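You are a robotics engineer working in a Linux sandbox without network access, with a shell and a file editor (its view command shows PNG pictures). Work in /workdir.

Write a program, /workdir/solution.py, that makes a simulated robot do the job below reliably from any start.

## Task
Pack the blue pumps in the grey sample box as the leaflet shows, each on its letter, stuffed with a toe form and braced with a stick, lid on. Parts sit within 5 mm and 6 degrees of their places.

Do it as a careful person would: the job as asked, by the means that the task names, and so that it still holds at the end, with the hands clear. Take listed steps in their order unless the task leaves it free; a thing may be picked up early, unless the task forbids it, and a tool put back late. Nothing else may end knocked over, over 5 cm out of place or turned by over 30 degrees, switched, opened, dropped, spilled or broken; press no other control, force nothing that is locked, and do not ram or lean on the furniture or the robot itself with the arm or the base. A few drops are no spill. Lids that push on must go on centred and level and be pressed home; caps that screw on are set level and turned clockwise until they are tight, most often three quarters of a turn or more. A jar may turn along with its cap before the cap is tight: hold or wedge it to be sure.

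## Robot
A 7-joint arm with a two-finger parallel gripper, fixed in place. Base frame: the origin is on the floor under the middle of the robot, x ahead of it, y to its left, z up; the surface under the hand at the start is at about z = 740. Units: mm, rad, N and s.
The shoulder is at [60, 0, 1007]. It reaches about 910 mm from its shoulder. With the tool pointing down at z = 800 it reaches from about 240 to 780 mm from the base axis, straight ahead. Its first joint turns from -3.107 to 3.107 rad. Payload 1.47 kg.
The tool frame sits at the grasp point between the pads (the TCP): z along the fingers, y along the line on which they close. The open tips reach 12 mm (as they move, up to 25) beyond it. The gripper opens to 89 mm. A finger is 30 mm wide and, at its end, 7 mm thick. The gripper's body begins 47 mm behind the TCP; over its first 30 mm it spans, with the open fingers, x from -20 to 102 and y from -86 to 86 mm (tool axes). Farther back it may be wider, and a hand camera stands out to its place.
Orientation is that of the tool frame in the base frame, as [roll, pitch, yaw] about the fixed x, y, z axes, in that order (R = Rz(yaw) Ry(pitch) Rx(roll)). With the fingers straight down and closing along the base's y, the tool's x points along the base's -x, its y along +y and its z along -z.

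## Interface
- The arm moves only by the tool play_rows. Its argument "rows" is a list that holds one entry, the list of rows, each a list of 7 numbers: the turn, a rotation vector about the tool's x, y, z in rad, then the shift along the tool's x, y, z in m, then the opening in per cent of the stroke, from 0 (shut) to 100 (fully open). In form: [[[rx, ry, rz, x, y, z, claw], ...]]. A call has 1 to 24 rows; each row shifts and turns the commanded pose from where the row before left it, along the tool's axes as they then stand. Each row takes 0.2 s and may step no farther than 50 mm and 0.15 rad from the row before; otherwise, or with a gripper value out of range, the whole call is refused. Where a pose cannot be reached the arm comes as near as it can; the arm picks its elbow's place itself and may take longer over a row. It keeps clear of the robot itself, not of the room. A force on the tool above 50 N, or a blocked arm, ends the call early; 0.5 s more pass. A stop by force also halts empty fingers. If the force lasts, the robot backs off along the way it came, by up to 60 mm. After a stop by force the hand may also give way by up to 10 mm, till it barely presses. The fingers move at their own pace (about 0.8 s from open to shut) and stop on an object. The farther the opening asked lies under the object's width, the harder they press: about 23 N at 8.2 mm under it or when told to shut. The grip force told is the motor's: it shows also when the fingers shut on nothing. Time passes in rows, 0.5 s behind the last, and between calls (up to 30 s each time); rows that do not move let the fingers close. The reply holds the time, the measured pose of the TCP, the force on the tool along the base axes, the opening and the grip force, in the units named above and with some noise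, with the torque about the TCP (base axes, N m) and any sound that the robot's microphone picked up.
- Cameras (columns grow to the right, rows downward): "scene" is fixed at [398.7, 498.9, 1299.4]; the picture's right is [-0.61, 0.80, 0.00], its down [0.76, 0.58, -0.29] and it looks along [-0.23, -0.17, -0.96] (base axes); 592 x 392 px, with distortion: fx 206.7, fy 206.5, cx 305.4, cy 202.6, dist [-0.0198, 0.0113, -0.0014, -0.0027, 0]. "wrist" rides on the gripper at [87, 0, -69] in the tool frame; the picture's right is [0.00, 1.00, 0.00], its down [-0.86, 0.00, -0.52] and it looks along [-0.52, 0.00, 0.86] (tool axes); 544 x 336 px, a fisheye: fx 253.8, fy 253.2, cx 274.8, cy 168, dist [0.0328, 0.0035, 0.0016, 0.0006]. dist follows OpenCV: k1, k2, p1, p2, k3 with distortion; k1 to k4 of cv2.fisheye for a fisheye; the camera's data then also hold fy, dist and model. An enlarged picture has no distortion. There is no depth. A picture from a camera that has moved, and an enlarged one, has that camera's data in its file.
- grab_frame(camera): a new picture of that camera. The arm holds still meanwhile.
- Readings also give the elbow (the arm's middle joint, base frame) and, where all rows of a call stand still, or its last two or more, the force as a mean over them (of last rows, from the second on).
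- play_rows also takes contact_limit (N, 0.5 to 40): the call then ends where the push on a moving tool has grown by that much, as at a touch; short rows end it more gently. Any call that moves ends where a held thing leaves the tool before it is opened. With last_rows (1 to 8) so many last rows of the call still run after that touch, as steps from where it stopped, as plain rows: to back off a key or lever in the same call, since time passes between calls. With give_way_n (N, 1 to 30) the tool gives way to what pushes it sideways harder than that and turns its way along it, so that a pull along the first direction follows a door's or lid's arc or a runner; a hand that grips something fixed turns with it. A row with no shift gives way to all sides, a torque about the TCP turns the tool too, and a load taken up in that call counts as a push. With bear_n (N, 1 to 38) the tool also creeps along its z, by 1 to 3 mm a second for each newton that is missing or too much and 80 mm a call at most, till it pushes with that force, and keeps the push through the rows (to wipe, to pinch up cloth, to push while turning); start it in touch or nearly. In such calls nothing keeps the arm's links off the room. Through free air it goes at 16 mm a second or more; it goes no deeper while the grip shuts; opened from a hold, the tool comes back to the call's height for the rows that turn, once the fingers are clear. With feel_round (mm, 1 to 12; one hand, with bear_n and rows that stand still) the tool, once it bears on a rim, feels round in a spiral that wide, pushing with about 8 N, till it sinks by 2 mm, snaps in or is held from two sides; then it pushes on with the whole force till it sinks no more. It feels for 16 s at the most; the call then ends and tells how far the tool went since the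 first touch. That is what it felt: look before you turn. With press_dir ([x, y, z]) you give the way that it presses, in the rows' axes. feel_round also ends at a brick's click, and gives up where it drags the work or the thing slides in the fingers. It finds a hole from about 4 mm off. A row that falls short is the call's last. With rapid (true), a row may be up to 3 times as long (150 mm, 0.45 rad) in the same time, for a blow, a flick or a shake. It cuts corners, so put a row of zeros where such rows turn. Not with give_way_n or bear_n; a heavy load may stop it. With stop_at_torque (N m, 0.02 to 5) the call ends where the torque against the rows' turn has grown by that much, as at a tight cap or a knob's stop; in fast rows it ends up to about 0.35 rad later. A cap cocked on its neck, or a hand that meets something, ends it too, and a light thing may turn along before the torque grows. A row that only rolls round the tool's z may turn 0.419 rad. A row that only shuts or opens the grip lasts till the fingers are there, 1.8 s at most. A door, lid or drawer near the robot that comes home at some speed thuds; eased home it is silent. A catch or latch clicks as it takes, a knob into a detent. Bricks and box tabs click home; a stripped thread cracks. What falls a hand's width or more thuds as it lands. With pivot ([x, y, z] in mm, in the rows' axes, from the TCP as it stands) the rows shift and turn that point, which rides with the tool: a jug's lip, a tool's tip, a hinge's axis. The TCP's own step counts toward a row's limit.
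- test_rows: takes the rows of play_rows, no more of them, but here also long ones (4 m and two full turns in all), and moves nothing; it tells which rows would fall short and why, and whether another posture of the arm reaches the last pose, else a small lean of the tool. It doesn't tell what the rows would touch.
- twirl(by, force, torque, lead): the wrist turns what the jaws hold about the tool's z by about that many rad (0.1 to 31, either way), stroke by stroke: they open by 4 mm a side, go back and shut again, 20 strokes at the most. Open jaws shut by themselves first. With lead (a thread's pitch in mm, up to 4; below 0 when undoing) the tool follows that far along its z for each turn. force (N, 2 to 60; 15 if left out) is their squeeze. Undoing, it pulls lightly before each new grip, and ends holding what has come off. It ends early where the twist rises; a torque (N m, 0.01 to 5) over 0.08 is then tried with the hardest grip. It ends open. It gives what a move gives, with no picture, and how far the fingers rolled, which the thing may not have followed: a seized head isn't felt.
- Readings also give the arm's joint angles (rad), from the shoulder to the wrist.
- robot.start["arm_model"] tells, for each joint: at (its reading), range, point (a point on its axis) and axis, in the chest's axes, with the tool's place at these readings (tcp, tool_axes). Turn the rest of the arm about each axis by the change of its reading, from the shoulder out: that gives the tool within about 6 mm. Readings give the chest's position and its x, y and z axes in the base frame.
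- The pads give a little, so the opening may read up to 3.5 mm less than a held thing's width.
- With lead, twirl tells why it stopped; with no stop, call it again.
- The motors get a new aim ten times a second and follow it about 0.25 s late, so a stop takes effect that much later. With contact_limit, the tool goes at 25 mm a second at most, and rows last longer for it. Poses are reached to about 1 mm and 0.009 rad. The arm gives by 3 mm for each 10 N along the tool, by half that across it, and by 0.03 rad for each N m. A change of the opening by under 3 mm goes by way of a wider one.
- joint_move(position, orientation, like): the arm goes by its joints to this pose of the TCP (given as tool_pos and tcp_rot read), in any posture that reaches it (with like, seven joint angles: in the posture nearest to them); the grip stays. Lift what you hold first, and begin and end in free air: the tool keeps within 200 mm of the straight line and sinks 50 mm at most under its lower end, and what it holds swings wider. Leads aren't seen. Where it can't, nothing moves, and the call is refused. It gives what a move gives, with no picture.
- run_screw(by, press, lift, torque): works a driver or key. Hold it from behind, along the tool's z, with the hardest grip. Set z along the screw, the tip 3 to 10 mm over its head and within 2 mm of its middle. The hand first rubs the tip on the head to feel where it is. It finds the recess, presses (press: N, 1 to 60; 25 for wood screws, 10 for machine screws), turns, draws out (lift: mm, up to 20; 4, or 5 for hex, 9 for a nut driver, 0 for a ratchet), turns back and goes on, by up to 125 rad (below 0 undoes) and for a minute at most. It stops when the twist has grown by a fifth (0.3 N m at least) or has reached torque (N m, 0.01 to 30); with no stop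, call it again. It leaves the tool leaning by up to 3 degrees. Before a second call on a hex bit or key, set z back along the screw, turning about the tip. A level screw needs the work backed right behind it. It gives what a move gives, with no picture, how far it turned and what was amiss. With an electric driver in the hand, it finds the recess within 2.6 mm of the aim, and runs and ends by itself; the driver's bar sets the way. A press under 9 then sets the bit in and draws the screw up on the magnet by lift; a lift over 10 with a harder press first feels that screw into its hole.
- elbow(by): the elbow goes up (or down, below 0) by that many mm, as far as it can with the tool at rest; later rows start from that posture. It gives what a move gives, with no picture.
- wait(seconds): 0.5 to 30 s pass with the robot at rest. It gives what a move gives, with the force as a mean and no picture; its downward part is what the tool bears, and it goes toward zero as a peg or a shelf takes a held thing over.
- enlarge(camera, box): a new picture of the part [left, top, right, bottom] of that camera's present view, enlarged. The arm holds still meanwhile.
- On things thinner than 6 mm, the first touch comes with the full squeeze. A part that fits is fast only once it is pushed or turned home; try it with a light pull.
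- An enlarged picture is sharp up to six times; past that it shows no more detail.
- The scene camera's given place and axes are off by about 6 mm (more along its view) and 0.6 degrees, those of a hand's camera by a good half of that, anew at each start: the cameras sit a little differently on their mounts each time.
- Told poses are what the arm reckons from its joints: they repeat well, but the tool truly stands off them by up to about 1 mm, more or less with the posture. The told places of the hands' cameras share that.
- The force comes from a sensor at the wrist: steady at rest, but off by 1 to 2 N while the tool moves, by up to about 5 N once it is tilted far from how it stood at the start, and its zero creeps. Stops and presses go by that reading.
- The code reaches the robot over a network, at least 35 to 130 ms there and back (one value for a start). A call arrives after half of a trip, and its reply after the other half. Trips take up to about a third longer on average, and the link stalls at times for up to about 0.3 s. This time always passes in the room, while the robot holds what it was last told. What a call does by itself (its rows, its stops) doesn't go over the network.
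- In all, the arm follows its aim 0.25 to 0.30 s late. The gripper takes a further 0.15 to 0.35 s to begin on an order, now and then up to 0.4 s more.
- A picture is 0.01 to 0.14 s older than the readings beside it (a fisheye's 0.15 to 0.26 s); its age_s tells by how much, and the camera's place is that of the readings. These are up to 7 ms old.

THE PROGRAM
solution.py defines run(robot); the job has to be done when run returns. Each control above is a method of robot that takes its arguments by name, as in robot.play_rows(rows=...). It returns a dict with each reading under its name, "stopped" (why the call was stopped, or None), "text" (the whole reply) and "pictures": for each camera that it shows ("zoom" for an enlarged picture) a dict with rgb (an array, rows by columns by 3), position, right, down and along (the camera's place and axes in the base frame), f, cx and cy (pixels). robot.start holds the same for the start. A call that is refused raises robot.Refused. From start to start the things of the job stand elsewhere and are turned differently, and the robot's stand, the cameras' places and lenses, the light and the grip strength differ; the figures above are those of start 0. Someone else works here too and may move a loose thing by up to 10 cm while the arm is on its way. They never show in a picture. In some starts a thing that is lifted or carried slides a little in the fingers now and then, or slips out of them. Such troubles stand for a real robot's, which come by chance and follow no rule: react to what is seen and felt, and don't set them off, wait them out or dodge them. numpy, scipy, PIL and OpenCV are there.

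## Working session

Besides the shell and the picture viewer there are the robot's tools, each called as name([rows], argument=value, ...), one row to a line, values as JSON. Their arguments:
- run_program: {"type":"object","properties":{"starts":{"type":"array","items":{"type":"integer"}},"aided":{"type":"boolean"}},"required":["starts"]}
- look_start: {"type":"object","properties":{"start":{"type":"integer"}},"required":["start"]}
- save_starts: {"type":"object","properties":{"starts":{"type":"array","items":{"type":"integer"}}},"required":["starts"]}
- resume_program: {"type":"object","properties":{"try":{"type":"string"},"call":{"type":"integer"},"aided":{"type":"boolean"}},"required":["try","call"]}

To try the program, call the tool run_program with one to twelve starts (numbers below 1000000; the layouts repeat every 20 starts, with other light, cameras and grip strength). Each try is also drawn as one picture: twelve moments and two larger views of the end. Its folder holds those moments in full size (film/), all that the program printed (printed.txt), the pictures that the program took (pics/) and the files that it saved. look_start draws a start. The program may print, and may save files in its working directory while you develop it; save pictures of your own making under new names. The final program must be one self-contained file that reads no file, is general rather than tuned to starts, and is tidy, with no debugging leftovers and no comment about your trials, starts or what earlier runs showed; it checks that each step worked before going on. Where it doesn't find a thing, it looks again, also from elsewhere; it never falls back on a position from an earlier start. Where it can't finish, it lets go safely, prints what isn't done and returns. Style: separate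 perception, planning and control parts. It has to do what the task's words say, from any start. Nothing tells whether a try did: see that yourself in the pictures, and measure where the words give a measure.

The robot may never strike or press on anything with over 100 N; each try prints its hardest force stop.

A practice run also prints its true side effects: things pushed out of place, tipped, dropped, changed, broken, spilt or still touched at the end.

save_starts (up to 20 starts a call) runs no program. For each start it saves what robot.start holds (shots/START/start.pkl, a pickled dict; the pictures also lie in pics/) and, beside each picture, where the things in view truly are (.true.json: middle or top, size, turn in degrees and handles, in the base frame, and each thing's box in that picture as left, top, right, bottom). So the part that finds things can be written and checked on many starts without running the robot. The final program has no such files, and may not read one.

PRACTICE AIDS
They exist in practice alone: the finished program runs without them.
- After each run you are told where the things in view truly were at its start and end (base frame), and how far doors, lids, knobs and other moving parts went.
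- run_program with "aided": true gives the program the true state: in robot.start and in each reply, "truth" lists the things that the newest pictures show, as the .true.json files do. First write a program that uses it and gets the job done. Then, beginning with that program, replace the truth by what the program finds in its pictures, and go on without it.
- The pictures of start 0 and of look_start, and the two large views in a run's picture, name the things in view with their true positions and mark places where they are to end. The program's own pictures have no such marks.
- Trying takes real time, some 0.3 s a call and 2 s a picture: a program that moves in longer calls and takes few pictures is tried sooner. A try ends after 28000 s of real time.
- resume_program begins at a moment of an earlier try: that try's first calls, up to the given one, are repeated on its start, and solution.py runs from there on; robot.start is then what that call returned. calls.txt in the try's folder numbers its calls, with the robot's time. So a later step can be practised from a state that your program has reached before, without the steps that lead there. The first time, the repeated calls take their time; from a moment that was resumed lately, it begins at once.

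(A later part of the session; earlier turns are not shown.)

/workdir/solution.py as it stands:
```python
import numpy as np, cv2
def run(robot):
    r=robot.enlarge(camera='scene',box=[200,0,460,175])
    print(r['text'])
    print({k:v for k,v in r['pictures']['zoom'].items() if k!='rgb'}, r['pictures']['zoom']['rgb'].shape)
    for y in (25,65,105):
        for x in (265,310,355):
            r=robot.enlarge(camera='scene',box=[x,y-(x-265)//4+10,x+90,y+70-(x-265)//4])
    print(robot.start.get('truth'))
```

run_program(starts=[18], aided=true)

```text
start 18: the program ran to its end; ended at 1 s after 10 calls; force stops 0; side effects: none; picture: runs/003_start18/film.png
truly, at the start (base frame, mm): sample box middle [363.0, 376.0, 787.0], turned -43.0 degrees; sample box lid middle [117.0, 581.0, 756.0], turned 48.0 degrees; box divider middle [235.0, 272.0, 775.0], turned -39.0 degrees; left blue pump middle [553.0, 109.0, 781.0], turned -135.0 degrees; pulp toe form middle [547.0, 248.0, 755.0], turned -132.0 degrees; shoe stick middle [681.0, 215.0, 759.0], turned -127.0 degrees; right blue pump middle [468.0, 38.0, 781.0], turned -137.0 degrees; pulp toe form middle [601.0, 188.0, 755.0], turned -134.0 degrees; shoe stick middle [706.0, 249.0, 759.0], turned -127.0 degrees; drying sachet middle [691.0, 94.0, 748.0], turned -61.0 degrees; heel tip carton middle [329.0, 699.0, 752.0], turned -109.0 degrees; leaflet middle [510.0, 510.0, 963.0], turned -45.0 degrees
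truly, at the end (base frame, mm): sample box middle [363.0, 376.0, 787.0], turned -43.0 degrees; sample box lid middle [117.0, 581.0, 756.0], turned 48.0 degrees; box divider middle [235.0, 272.0, 775.0], turned -39.0 degrees; left blue pump middle [553.0, 109.0, 781.0], turned -135.0 degrees; pulp toe form middle [547.0, 248.0, 755.0], turned -132.0 degrees; shoe stick middle [681.0, 215.0, 759.0], turned -127.0 degrees; right blue pump middle [468.0, 38.0, 781.0], turned -137.0 degrees; pulp toe form middle [601.0, 188.0, 755.0], turned -134.0 degrees; shoe stick middle [706.0, 249.0, 759.0], turned -127.0 degrees; drying sachet middle [691.0, 94.0, 748.0], turned -61.0 degrees; heel tip carton middle [329.0, 699.0, 752.0], turned -109.0 degrees; leaflet middle [510.0, 510.0, 963.0], turned -45.0 degrees
2.23 times; it has an f, cx and cy of its own
{'position': array([  52.4,  500.8, 1299.7]), 'right': array([ 0.3088, -0.9511,  0.    ]), 'down': array([-0.8648, -0.2808, -0.4162]), 'along': array([ 0.3958,  0.1285, -0.9093]), 'f': 460.3, 'cx': 238.7, 'cy': 453.8, 'age_s': 0.018} (393, 592, 3)
[{'name': 'sample box', 'centre': [363.0, 376.0, 787.0], 'size': [316.0, 184.0, 94.0], 'yaw': -43.0, 'tilt': 0, 'foot_top_z': [740.0, 834.0]}, {'name': 'sample box lid', 'centre': [117.0, 581.0, 756.0], 'size': [325.0, 193.0, 32.0], 'yaw': 48.0, 'tilt': 0, 'foot_top_z': [740.0, 772.0]}, {'name': 'box divider', 'centre': [235.0, 272.0, 775.0], 'size': [259.0, 56.0, 70.0], 'yaw': -39.0, 'tilt': 0, 'foot_top_z': [740.0, 810.0]}, {'name': 'left blue pump', 'centre': [553.0, 109.0, 781.0], 'size': [72.0, 244.0, 81.0], 'yaw': -135.0, 'tilt': 0, 'foot_top_z': [740.0, 821.0]}, {'name': 'pulp toe form', 'centre': [547.0, 248.0, 755.0], 'size': [49.0, 62.0, 31.0], 'yaw': -132.0, 'tilt': 0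, 'foot_top_z': [740.0, 771.0]}, {'name': 'shoe stick', 'centre': [681.0, 215.0, 759.0], 'size': [7.0, 150.0, 7.0], 'yaw': -127.0, 'tilt': 9, 'foot_top_z': [755.0, 763.0]}, {'name': 'right blue pump', 'centre': [468.0, 38.0, 781.0], 'size': [72.0, 244.0, 81.0], 'yaw': -137.0, 'tilt': 0, 'foot_top_z': [740.0, 821.0]}, {'name': 'pulp toe form', 'centre': [601.0, 188.0, 755.0], 'size': [49.0, 62.0, 31.0], 'yaw': -134.0, 'tilt': 0, 'foot_top_z': [740.0, 771.0]}, {'name': 'shoe stick', 'centre': [706.0, 249.0, 759.0], 'size': [7.0, 150.0, 7.0], 'yaw': -127.0, 'tilt': 9, 'foot_top_z': [755.0, 763.0]}, {'name': 'drying sachet', 'centre': [691.0, 94.0, 748.0], 'size': [30.0, 50.0, 16.0], 'yaw': -61.0, 'tilt': 0, 'foot_top_z': [740.0, 756.0]}, {'name': 'heel tip carton', 'centre': [329.0, 699.0, 752.0], 'size': [30.0, 52.0, 24.0], 'yaw': -109.0, 'tilt': 0, 'foot_top_z': [740.0, 764.0]}, {'name': 'leaflet', 'centre': [510.0, 510.0, 963.0], 'size': [420.0, 145.0, 287.0], 'yaw': -45.0, 'tilt': 0, 'foot_top_z': [820.0, 1107.0]}]
```

```bash
cd /workdir; ls runs/003_start18 runs/003_start18/*; cat runs/003_start18/calls.txt
```

```text
runs/003_start18/calls.txt
runs/003_start18/film.png
runs/003_start18/printed.txt
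runs/003_start18/solution.py

runs/003_start18:
calls.txt
film
film.png
pics
printed.txt
solution.py

runs/003_start18/film:
00_0s.png
01_0s.png
02_0s.png
03_0s.png
04_0s.png
05_0s.png
06_1s.png
07_1s.png
08_1s.png
09_1s.png
10_1s.png
11_1s.png

runs/003_start18/pics:
000_scene.json
000_scene.png
000_wrist.json
000_wrist.png
001_zoom.json
001_zoom.png
002_zoom.json
002_zoom.png
003_zoom.json
003_zoom.png
004_zoom.json
004_zoom.png
005_zoom.json
005_zoom.png
006_zoom.json
006_zoom.png
007_zoom.json
007_zoom.png
008_zoom.json
008_zoom.png
009_zoom.json
009_zoom.png
010_zoom.json
010_zoom.png
1 0.1 s enlarge
2 0.2 s enlarge
3 0.3 s enlarge
4 0.5 s enlarge
5 0.7 s enlarge
6 0.8 s enlarge
7 1.0 s enlarge
8 1.1 s enlarge
9 1.3 s enlarge
10 1.4 s enlarge
```

View /workdir/runs/003_start18/film.png

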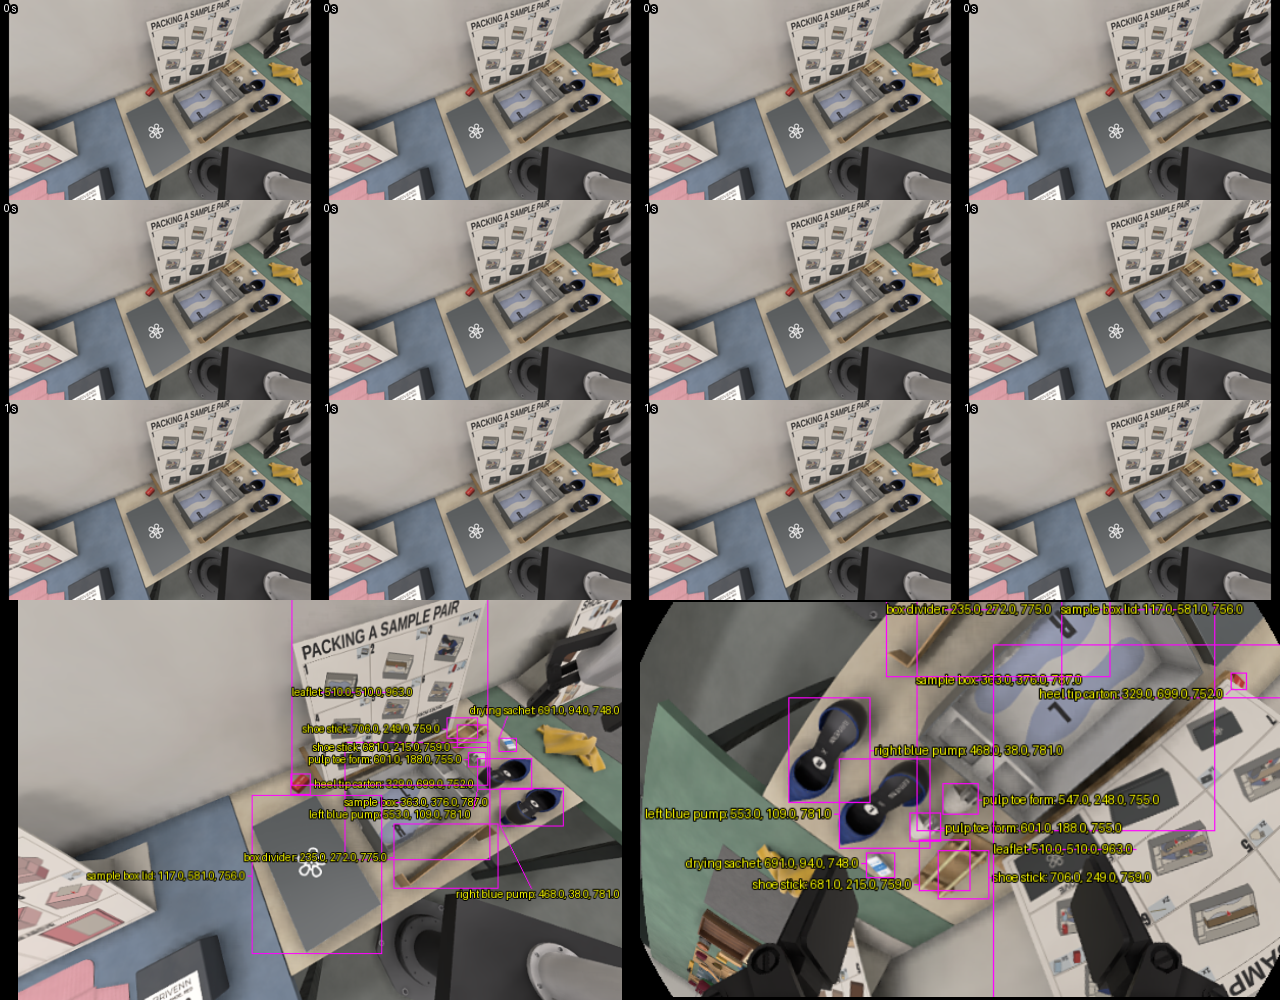

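```bash
cd /workdir; cat > dev/m.py <<'E'
import sys,cv2,numpy as np,glob
# usage: m.py out cols scale files...
out,cols,sc=sys.argv[1],int(sys.argv[2]),float(sys.argv[3])
ims=[]
for f in sys.argv[4:]:
    im=cv2.imread(f); im=cv2.resize(im,None,fx=sc,fy=sc,interpolation=cv2.INTER_CUBIC if sc>1 else cv2.INTER_AREA)
    cv2.putText(im,f.split('/')[-1][:-4],(4,14),0,.5,(0,255,255),1)
    ims.append(im)
H=max(i.shape[0] for i in ims);W=max(i.shape[1] for i in ims)
ims=[cv2.copyMakeBorder(i,0,H-i.shape[0],0,W-i.shape[1],0) for i in ims]
while len(ims)%cols: ims.append(np.zeros_like(ims[0]))
cv2.imwrite('/workdir/dev/v/'+out+'.png',np.vstack([np.hstack(ims[r:r+cols]) for r in range(0,len(ims),cols)]))
E
python3 dev/m.py a 3 1 runs/003_start18/pics/00[2-9]_zoom.png runs/003_start18/pics/010_zoom.png
```

```text
(no output)
```

View /workdir/dev/v/a.png

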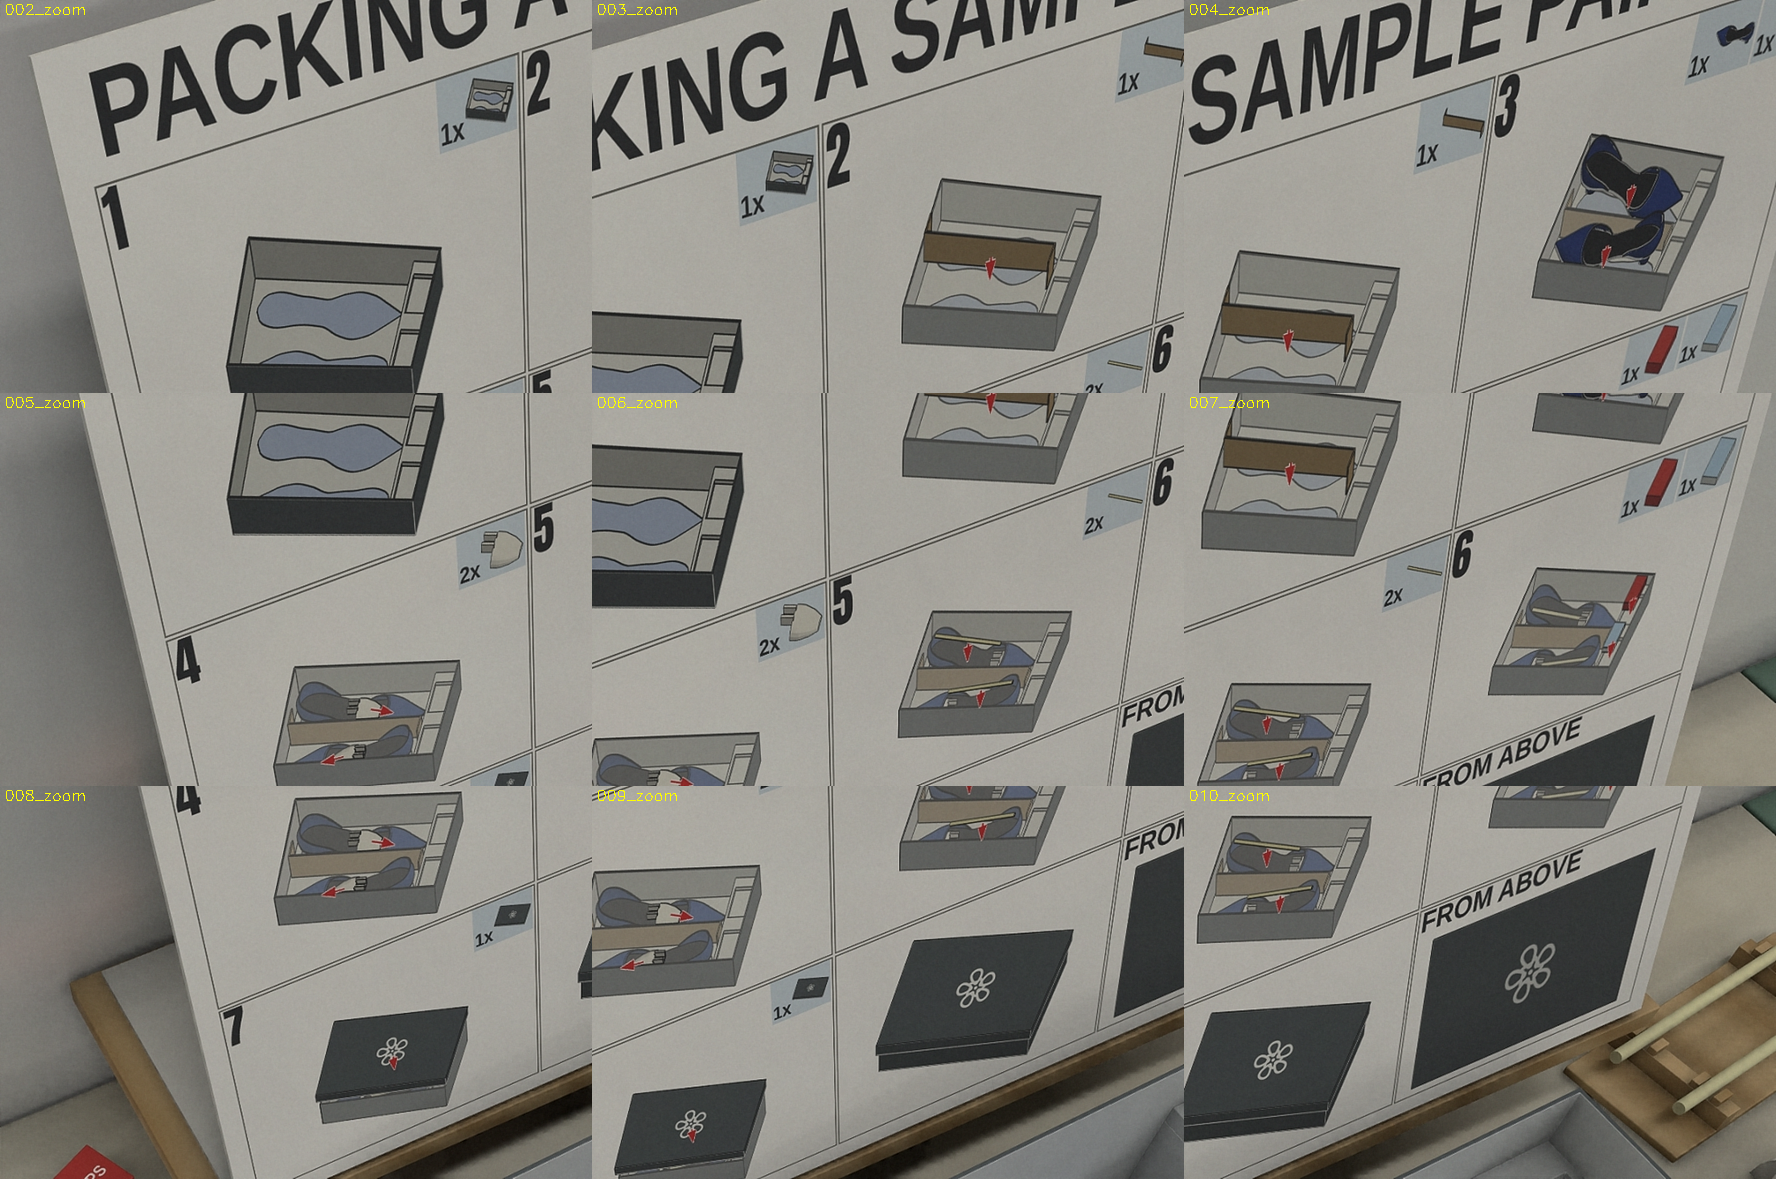

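```bash
cd /workdir; cat > dev/lib0.py <<'E'
import numpy as np, cv2, json
from scipy.spatial.transform import Rotation as Rot
def Rz(a): return Rot.from_euler('z',a).as_matrix()
def Ry(a): return Rot.from_euler('y',a).as_matrix()
def Rx(a): return Rot.from_euler('x',a).as_matrix()
D=np.radians
def down(yaw,lean=0.0):
    "tool down, camera looks toward heading yaw; lean>0 tips the fingers toward the heading"
    return Rz(yaw)@Ry(-lean)@np.diag([-1.,1,-1])
class Arm:
    def __init__(s,robot):
        s.r=robot; s.last=robot.start; s.claw=min(100,robot.start['gripper_width']/0.89); s.truth={}
        s.upd(robot.start)
    def upd(s,r):
        if 'tool_pos' in r:
            s.last=r; s.p=np.array(r['tool_pos'],float); s.R=Rot.from_euler('xyz',r['tcp_rot']).as_matrix()
        return r
    def rows(s,way,step=40,ang=0.13):
        p,R=s.p,s.R; out=[]
        for w in way:
            p1,R1=np.array(w[0],float),w[1]
            if len(w)>2: s.claw=w[2]
            rv=Rot.from_matrix(R.T@R1).as_rotvec()
            n=max(1,int(np.ceil(np.linalg.norm(p1-p)/step)),int(np.ceil(np.linalg.norm(rv)/ang)))
            dR=Rot.from_rotvec(rv/n).as_matrix(); dp=(p1-p)/n
            for i in range(n):
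                out.append([*map(float,rv/n),*map(float,R.T@dp/1000),float(s.claw)]); R=R@dR
            p=p1
        return out
    def go(s,*way,step=40,ang=0.13,**kw):
        rows=s.rows(way,step,ang)
        for i in range(0,len(rows),24):
            r=s.upd(s.r.play_rows(rows=[rows[i:i+24]],**kw))
            if r['stopped']: print('STOP',r['stopped']); break
        e=s.p-np.array(way[-1][0]); 
        print('go',np.round(s.p,1),'err',np.round(e,1),round(float(np.linalg.norm(Rot.from_matrix(s.R.T@way[-1][1]).as_rotvec())),3),'F',r['ft_force'],'T',r['torque'],'w',r['gripper_width'],r['grip_force'],'q',r['joint angles'])
        return r
    def grip(s,c,n=1):
        s.claw=c
        r=s.upd(s.r.play_rows(rows=[[[0,0,0,0,0,0,c]]*n])); print('grip',c,r['gripper_width'],r['grip_force'],r['ft_force'],r['stopped']); return r
    def pic(s,cam='wrist'):
        return s.r.grab_frame(camera=cam)
    def zoom(s,pt,half,cam='wrist',pic=None):
        c=pic or s.pic(cam)['pictures'][cam]
        u,v=proj(c,np.array(pt,float)[None])[0]; H,W=c['rgb'].shape[:2]
        h=half*H/W
        u=np.clip(u,half,W-half); v=np.clip(v,h,H-h)
        return s.r.enlarge(camera=cam,box=[int(u-half),int(v-h),int(u+half),int(v+h)])
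def proj(c,P):
    d=np.asarray(P,float)-np.array(c['position']); x=d@np.array(c['right']); y=d@np.array(c['down']); z=d@np.array(c['along'])
    m=c.get('model'); fy=c.get('fy',c['f'])
    if m=='fisheye':
        r=np.hypot(x,y)+1e-9; th=np.arctan2(r,z); k=c['dist']; t2=th*th
        td=th*(1+t2*(k[0]+t2*(k[1]+t2*(k[2]+t2*k[3])))); a,b=x/r*td,y/r*td
    else:
        a,b=x/z,y/z
        if m=='radial':
            k1,k2,p1,p2,k3=c['dist']; r2=a*a+b*b; g=1+r2*(k1+r2*(k2+r2*k3))
            a,b=a*g+2*p1*a*b+p2*(r2+2*a*a),b*g+p1*(r2+2*b*b)+2*p2*a*b
    return np.stack([c['cx']+c['f']*a,c['cy']+fy*b],-1)
CAM=np.array([87.,0,-69]); CAL=np.array([-0.5174,0,0.8557])
def view_pose(target,yaw,elev,dist):
    "tool pose for camera looking at target, heading yaw, looking down by elev"
    R=down(yaw,D(58.84)-elev)
    return np.array(target)-dist*(R@CAL)-R@CAM,R
E
cat > dev/e1.py <<'E'
def run(robot):
    a=Arm(robot)
    r=a.go((a.p+[0,0,20],a.R)); print(r['text']); print(r['pictures'].keys())
    # leaflet
    a.go(view_pose([722,0,963],0,D(25),330)); r=a.pic(); print(r['text']); c=r['pictures']['wrist']
    for b in ([140,40,410,210],[140,130,410,300]): 
        r=robot.enlarge(camera='wrist',box=b)
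    print(r['text'],{k:v for k,v in r['pictures']['zoom'].items() if k!='rgb'})
    for y,z in ((0,1020),(-130,1020),(130,940),(0,940),(-130,940)):
        a.zoom([722+(z-963)*.45,y,z],48,pic=c)
    # box
    a.go(view_pose([505,15,760],0,D(90),350)); c=a.pic()['pictures']['wrist']; a.zoom([505,15,760],150,pic=c); a.zoom([505,-110,780],80,pic=c)
    a.go(view_pose([505,15,760],0,D(60),350)); c=a.pic()['pictures']['wrist']; a.zoom([505,15,760],150,pic=c); a.zoom([361,6,775],140,pic=c)
    # lid
    a.go(view_pose([486,314,760],0,D(50),400)); c=a.pic()['pictures']['wrist']; a.zoom([486,314,760],140,pic=c); a.zoom([330,330,760],100,pic=c); a.zoom([744,319,752],45,pic=c)
    # pumps
    a.go(view_pose([468,-314,770],0,D(90),350)); c=a.pic()['pictures']['wrist']; a.zoom([430,-314,770],110,pic=c); a.zoom([570,-290,755],70,pic=c);a.zoom([685,-290,755],70,pic=c)
    a.go(view_pose([468,-314,770],0,D(45),330)); c=a.pic()['pictures']['wrist']; a.zoom([380,-314,780],130,pic=c); a.zoom([570,-290,755],60,pic=c);a.zoom([685,-290,755],60,pic=c)
    a.go(view_pose([520,-300,770],D(-70),D(55),300)); c=a.pic()['pictures']['wrist']; a.zoom([468,-330,770],80,pic=c); a.zoom([575,-280,755],50,pic=c);a.zoom([685,-290,755],70,pic=c)
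E
cat dev/lib0.py dev/e1.py > solution.py
```

```text
(no output)
```

run_program(starts=[16], aided=true)

```text
start 16: the program ran to its end; ended at 22 s after 38 calls; force stops 0; side effects: none; picture: runs/004_start16/film.png
truly, at the start (base frame, mm): sample box middle [505.0, 15.0, 787.0], turned -90.0 degrees; sample box lid middle [486.0, 314.0, 756.0], turned -6.0 degrees; box divider middle [361.0, 6.0, 775.0], turned -89.0 degrees; left blue pump middle [468.0, -314.0, 781.0], turned -180.0 degrees; pulp toe form middle [575.0, -245.0, 755.0], turned -170.0 degrees; shoe stick middle [666.0, -283.0, 759.0], turned 161.0 degrees; right blue pump middle [379.0, -314.0, 781.0], turned -180.0 degrees; pulp toe form middle [562.0, -329.0, 755.0], turned -180.0 degrees; shoe stick middle [706.0, -297.0, 759.0], turned 161.0 degrees; drying sachet middle [550.0, -403.0, 748.0], turned -69.0 degrees; heel tip carton middle [744.0, 319.0, 752.0], turned 160.0 degrees; leaflet middle [722.0, 0.0, 963.0], turned -90.0 degrees; stick rest middle [685.0, -290.0, 750.0], turned -109.0 degrees
truly, at the end (base frame, mm): sample box middle [505.0, 15.0, 787.0], turned -90.0 degrees; sample box lid middle [486.0, 314.0, 756.0], turned -6.0 degrees; box divider middle [361.0, 6.0, 775.0], turned -89.0 degrees; left blue pump middle [468.0, -314.0, 781.0], turned -180.0 degrees; pulp toe form middle [575.0, -245.0, 755.0], turned -170.0 degrees; shoe stick middle [666.0, -283.0, 759.0], turned 161.0 degrees; right blue pump middle [379.0, -314.0, 781.0], turned -180.0 degrees; pulp toe form middle [562.0, -329.0, 755.0], turned -180.0 degrees; shoe stick middle [706.0, -297.0, 759.0], turned 161.0 degrees; drying sachet middle [550.0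, -403.0, 748.0], turned -69.0 degrees; stick rest middle [685.0, -290.0, 750.0], turned -109.0 degrees; leaflet middle [722.0, 0.0, 963.0], turned -90.0 degrees; flannel middle [456.0, -593.0, 757.0], its own corners [[350.0, -578.0, 742.0], [440.0, -631.0, 742.0], [558.0, -621.0, 741.0], [480.0, -529.0, 741.0]], 23% lying open
go [ 425.3 -135.1 1071.2] err [-0.6  0.   0.3] 0.001 F [-0.3, 0.3, 0.3] T [-0.03, -0.03, 0.0] w 88.9 0.0 q [-1.756, -0.747, 0.974, 2.009, 0.597, 1.606, 2.232]
time: 0.8
tool_pos: [425.3, -135.1, 1071.2]
tcp_rot: [3.141, 0.0, -3.141]
ft_force: [-0.3, 0.3, 0.3]
torque: [-0.03, -0.03, 0.0]
gripper_width: 88.9
grip_force: 0.0
joint angles: [-1.756, -0.747, 0.974, 2.009, 0.597, 1.606, 2.232]
elbow: [134.7, 167.0, 1242.1]
joints allow a turn about the tool's z of: [1.396, -5.76]
chest position: [-0.1, -0.3, 1007.0]
chest axes: [[1.0, 0.0, 0.0], [0.0, 1.0, 0.0], [0.0, 0.0, 1.0]]
dict_keys([])
go [5.3390e+02 3.0000e-01 1.0932e+03] err [ 0.3  0.3 -0.4] 0.005 F [0.1, -0.2, -0.3] T [0.03, 0.0, 0.02] w 88.9 0.1 q [-1.431, -1.044, 0.934, 2.234, 1.18, 1.239, 2.349]
taken
1.67 times; it has an f, cx and cy of its own {'position': array([ 4.237e+02, -2.000e-01,  1.101e+03]), 'right': array([-2.e-03,  1.e+00, -3.e-04]), 'down': array([0.4263, 0.0011, 0.9045]), 'along': array([ 0.9045,  0.0017, -0.4263]), 'f': 424.7, 'cx': 271.4, 'cy': 173.5, 'age_s': 0.203}
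go [ 543.7   14.2 1006. ] err [-0.  -0.8  0.1] 0.005 F [0.3, 0.5, -0.2] T [-0.06, 0.05, 0.03] w 88.9 0.1 q [-2.435, -0.946, 1.773, 1.124, 0.686, 2.171, 2.665]
go [416.1  15.6 992.9] err [0.5 0.6 0.5] 0.007 F [-0.2, -0.4, 0.1] T [0.05, -0.03, 0.0] w 88.9 0.0 q [-1.375, -1.0, 1.007, 2.278, 0.782, 1.573, 2.466]
go [ 326.7  313.4 1011.9] err [ 1.2 -0.6  0.3] 0.006 F [0.0, 0.0, -0.4] T [0.0, -0.02, 0.0] w 88.9 0.1 q [-1.047, -1.635, 0.867, 2.108, 1.241, 2.051, 3.044]
go [ 499.6 -298.9 1014.9] err [-7.1 15.1 -1. ] 0.019 F [0.2, 0.1, -0.1] T [-0.01, 0.03, 0.0] w 88.9 0.0 q [-3.061, -1.096, 1.639, 0.915, 0.689, 2.115, 2.094]
go [ 335.  -313.7  957. ] err [-0.6  0.3 -0.2] 0.007 F [-0.1, 0.1, 0.0] T [-0.01, -0.02, -0.01] w 88.9 0.1 q [-2.386, -0.899, 1.14, 2.311, 1.056, 1.403, 1.464]
go [ 493.3 -224.4  952.9] err [ 0.9 -0.2  0.2] 0.004 F [0.4, -0.6, 0.0] T [0.05, 0.05, 0.0] w 88.9 0.0 q [-2.449, -1.466, 1.152, 1.929, 1.316, 1.857, 3.06]
```

```bash
cd /workdir; ls runs/004_start16/pics | grep png | tr '\n' ' '; P=runs/004_start16/pics; python3 dev/m.py a 3 1.1 $P/00[1-9]*.png $P/01[0-2]*.png;  python3 dev/m.py b 3 1.1 $P/01[3-9]*.png $P/02[0-4]*.png; python3 dev/m.py c 3 1.1 $P/02[5-9]*.png $P/03*.png
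```

```text
000_scene.png 000_wrist.png 003_wrist.png 004_zoom.png 005_zoom.png 006_zoom.png 007_zoom.png 008_zoom.png 009_zoom.png 010_zoom.png 013_wrist.png 014_zoom.png 015_zoom.png 017_wrist.png 018_zoom.png 019_zoom.png 022_wrist.png 023_zoom.png 024_zoom.png 025_zoom.png 027_wrist.png 028_zoom.png 029_zoom.png 030_zoom.png 033_wrist.png 034_zoom.png 035_zoom.png 036_zoom.png 038_wrist.png 039_zoom.png 040_zoom.png 041_zoom.png 
```

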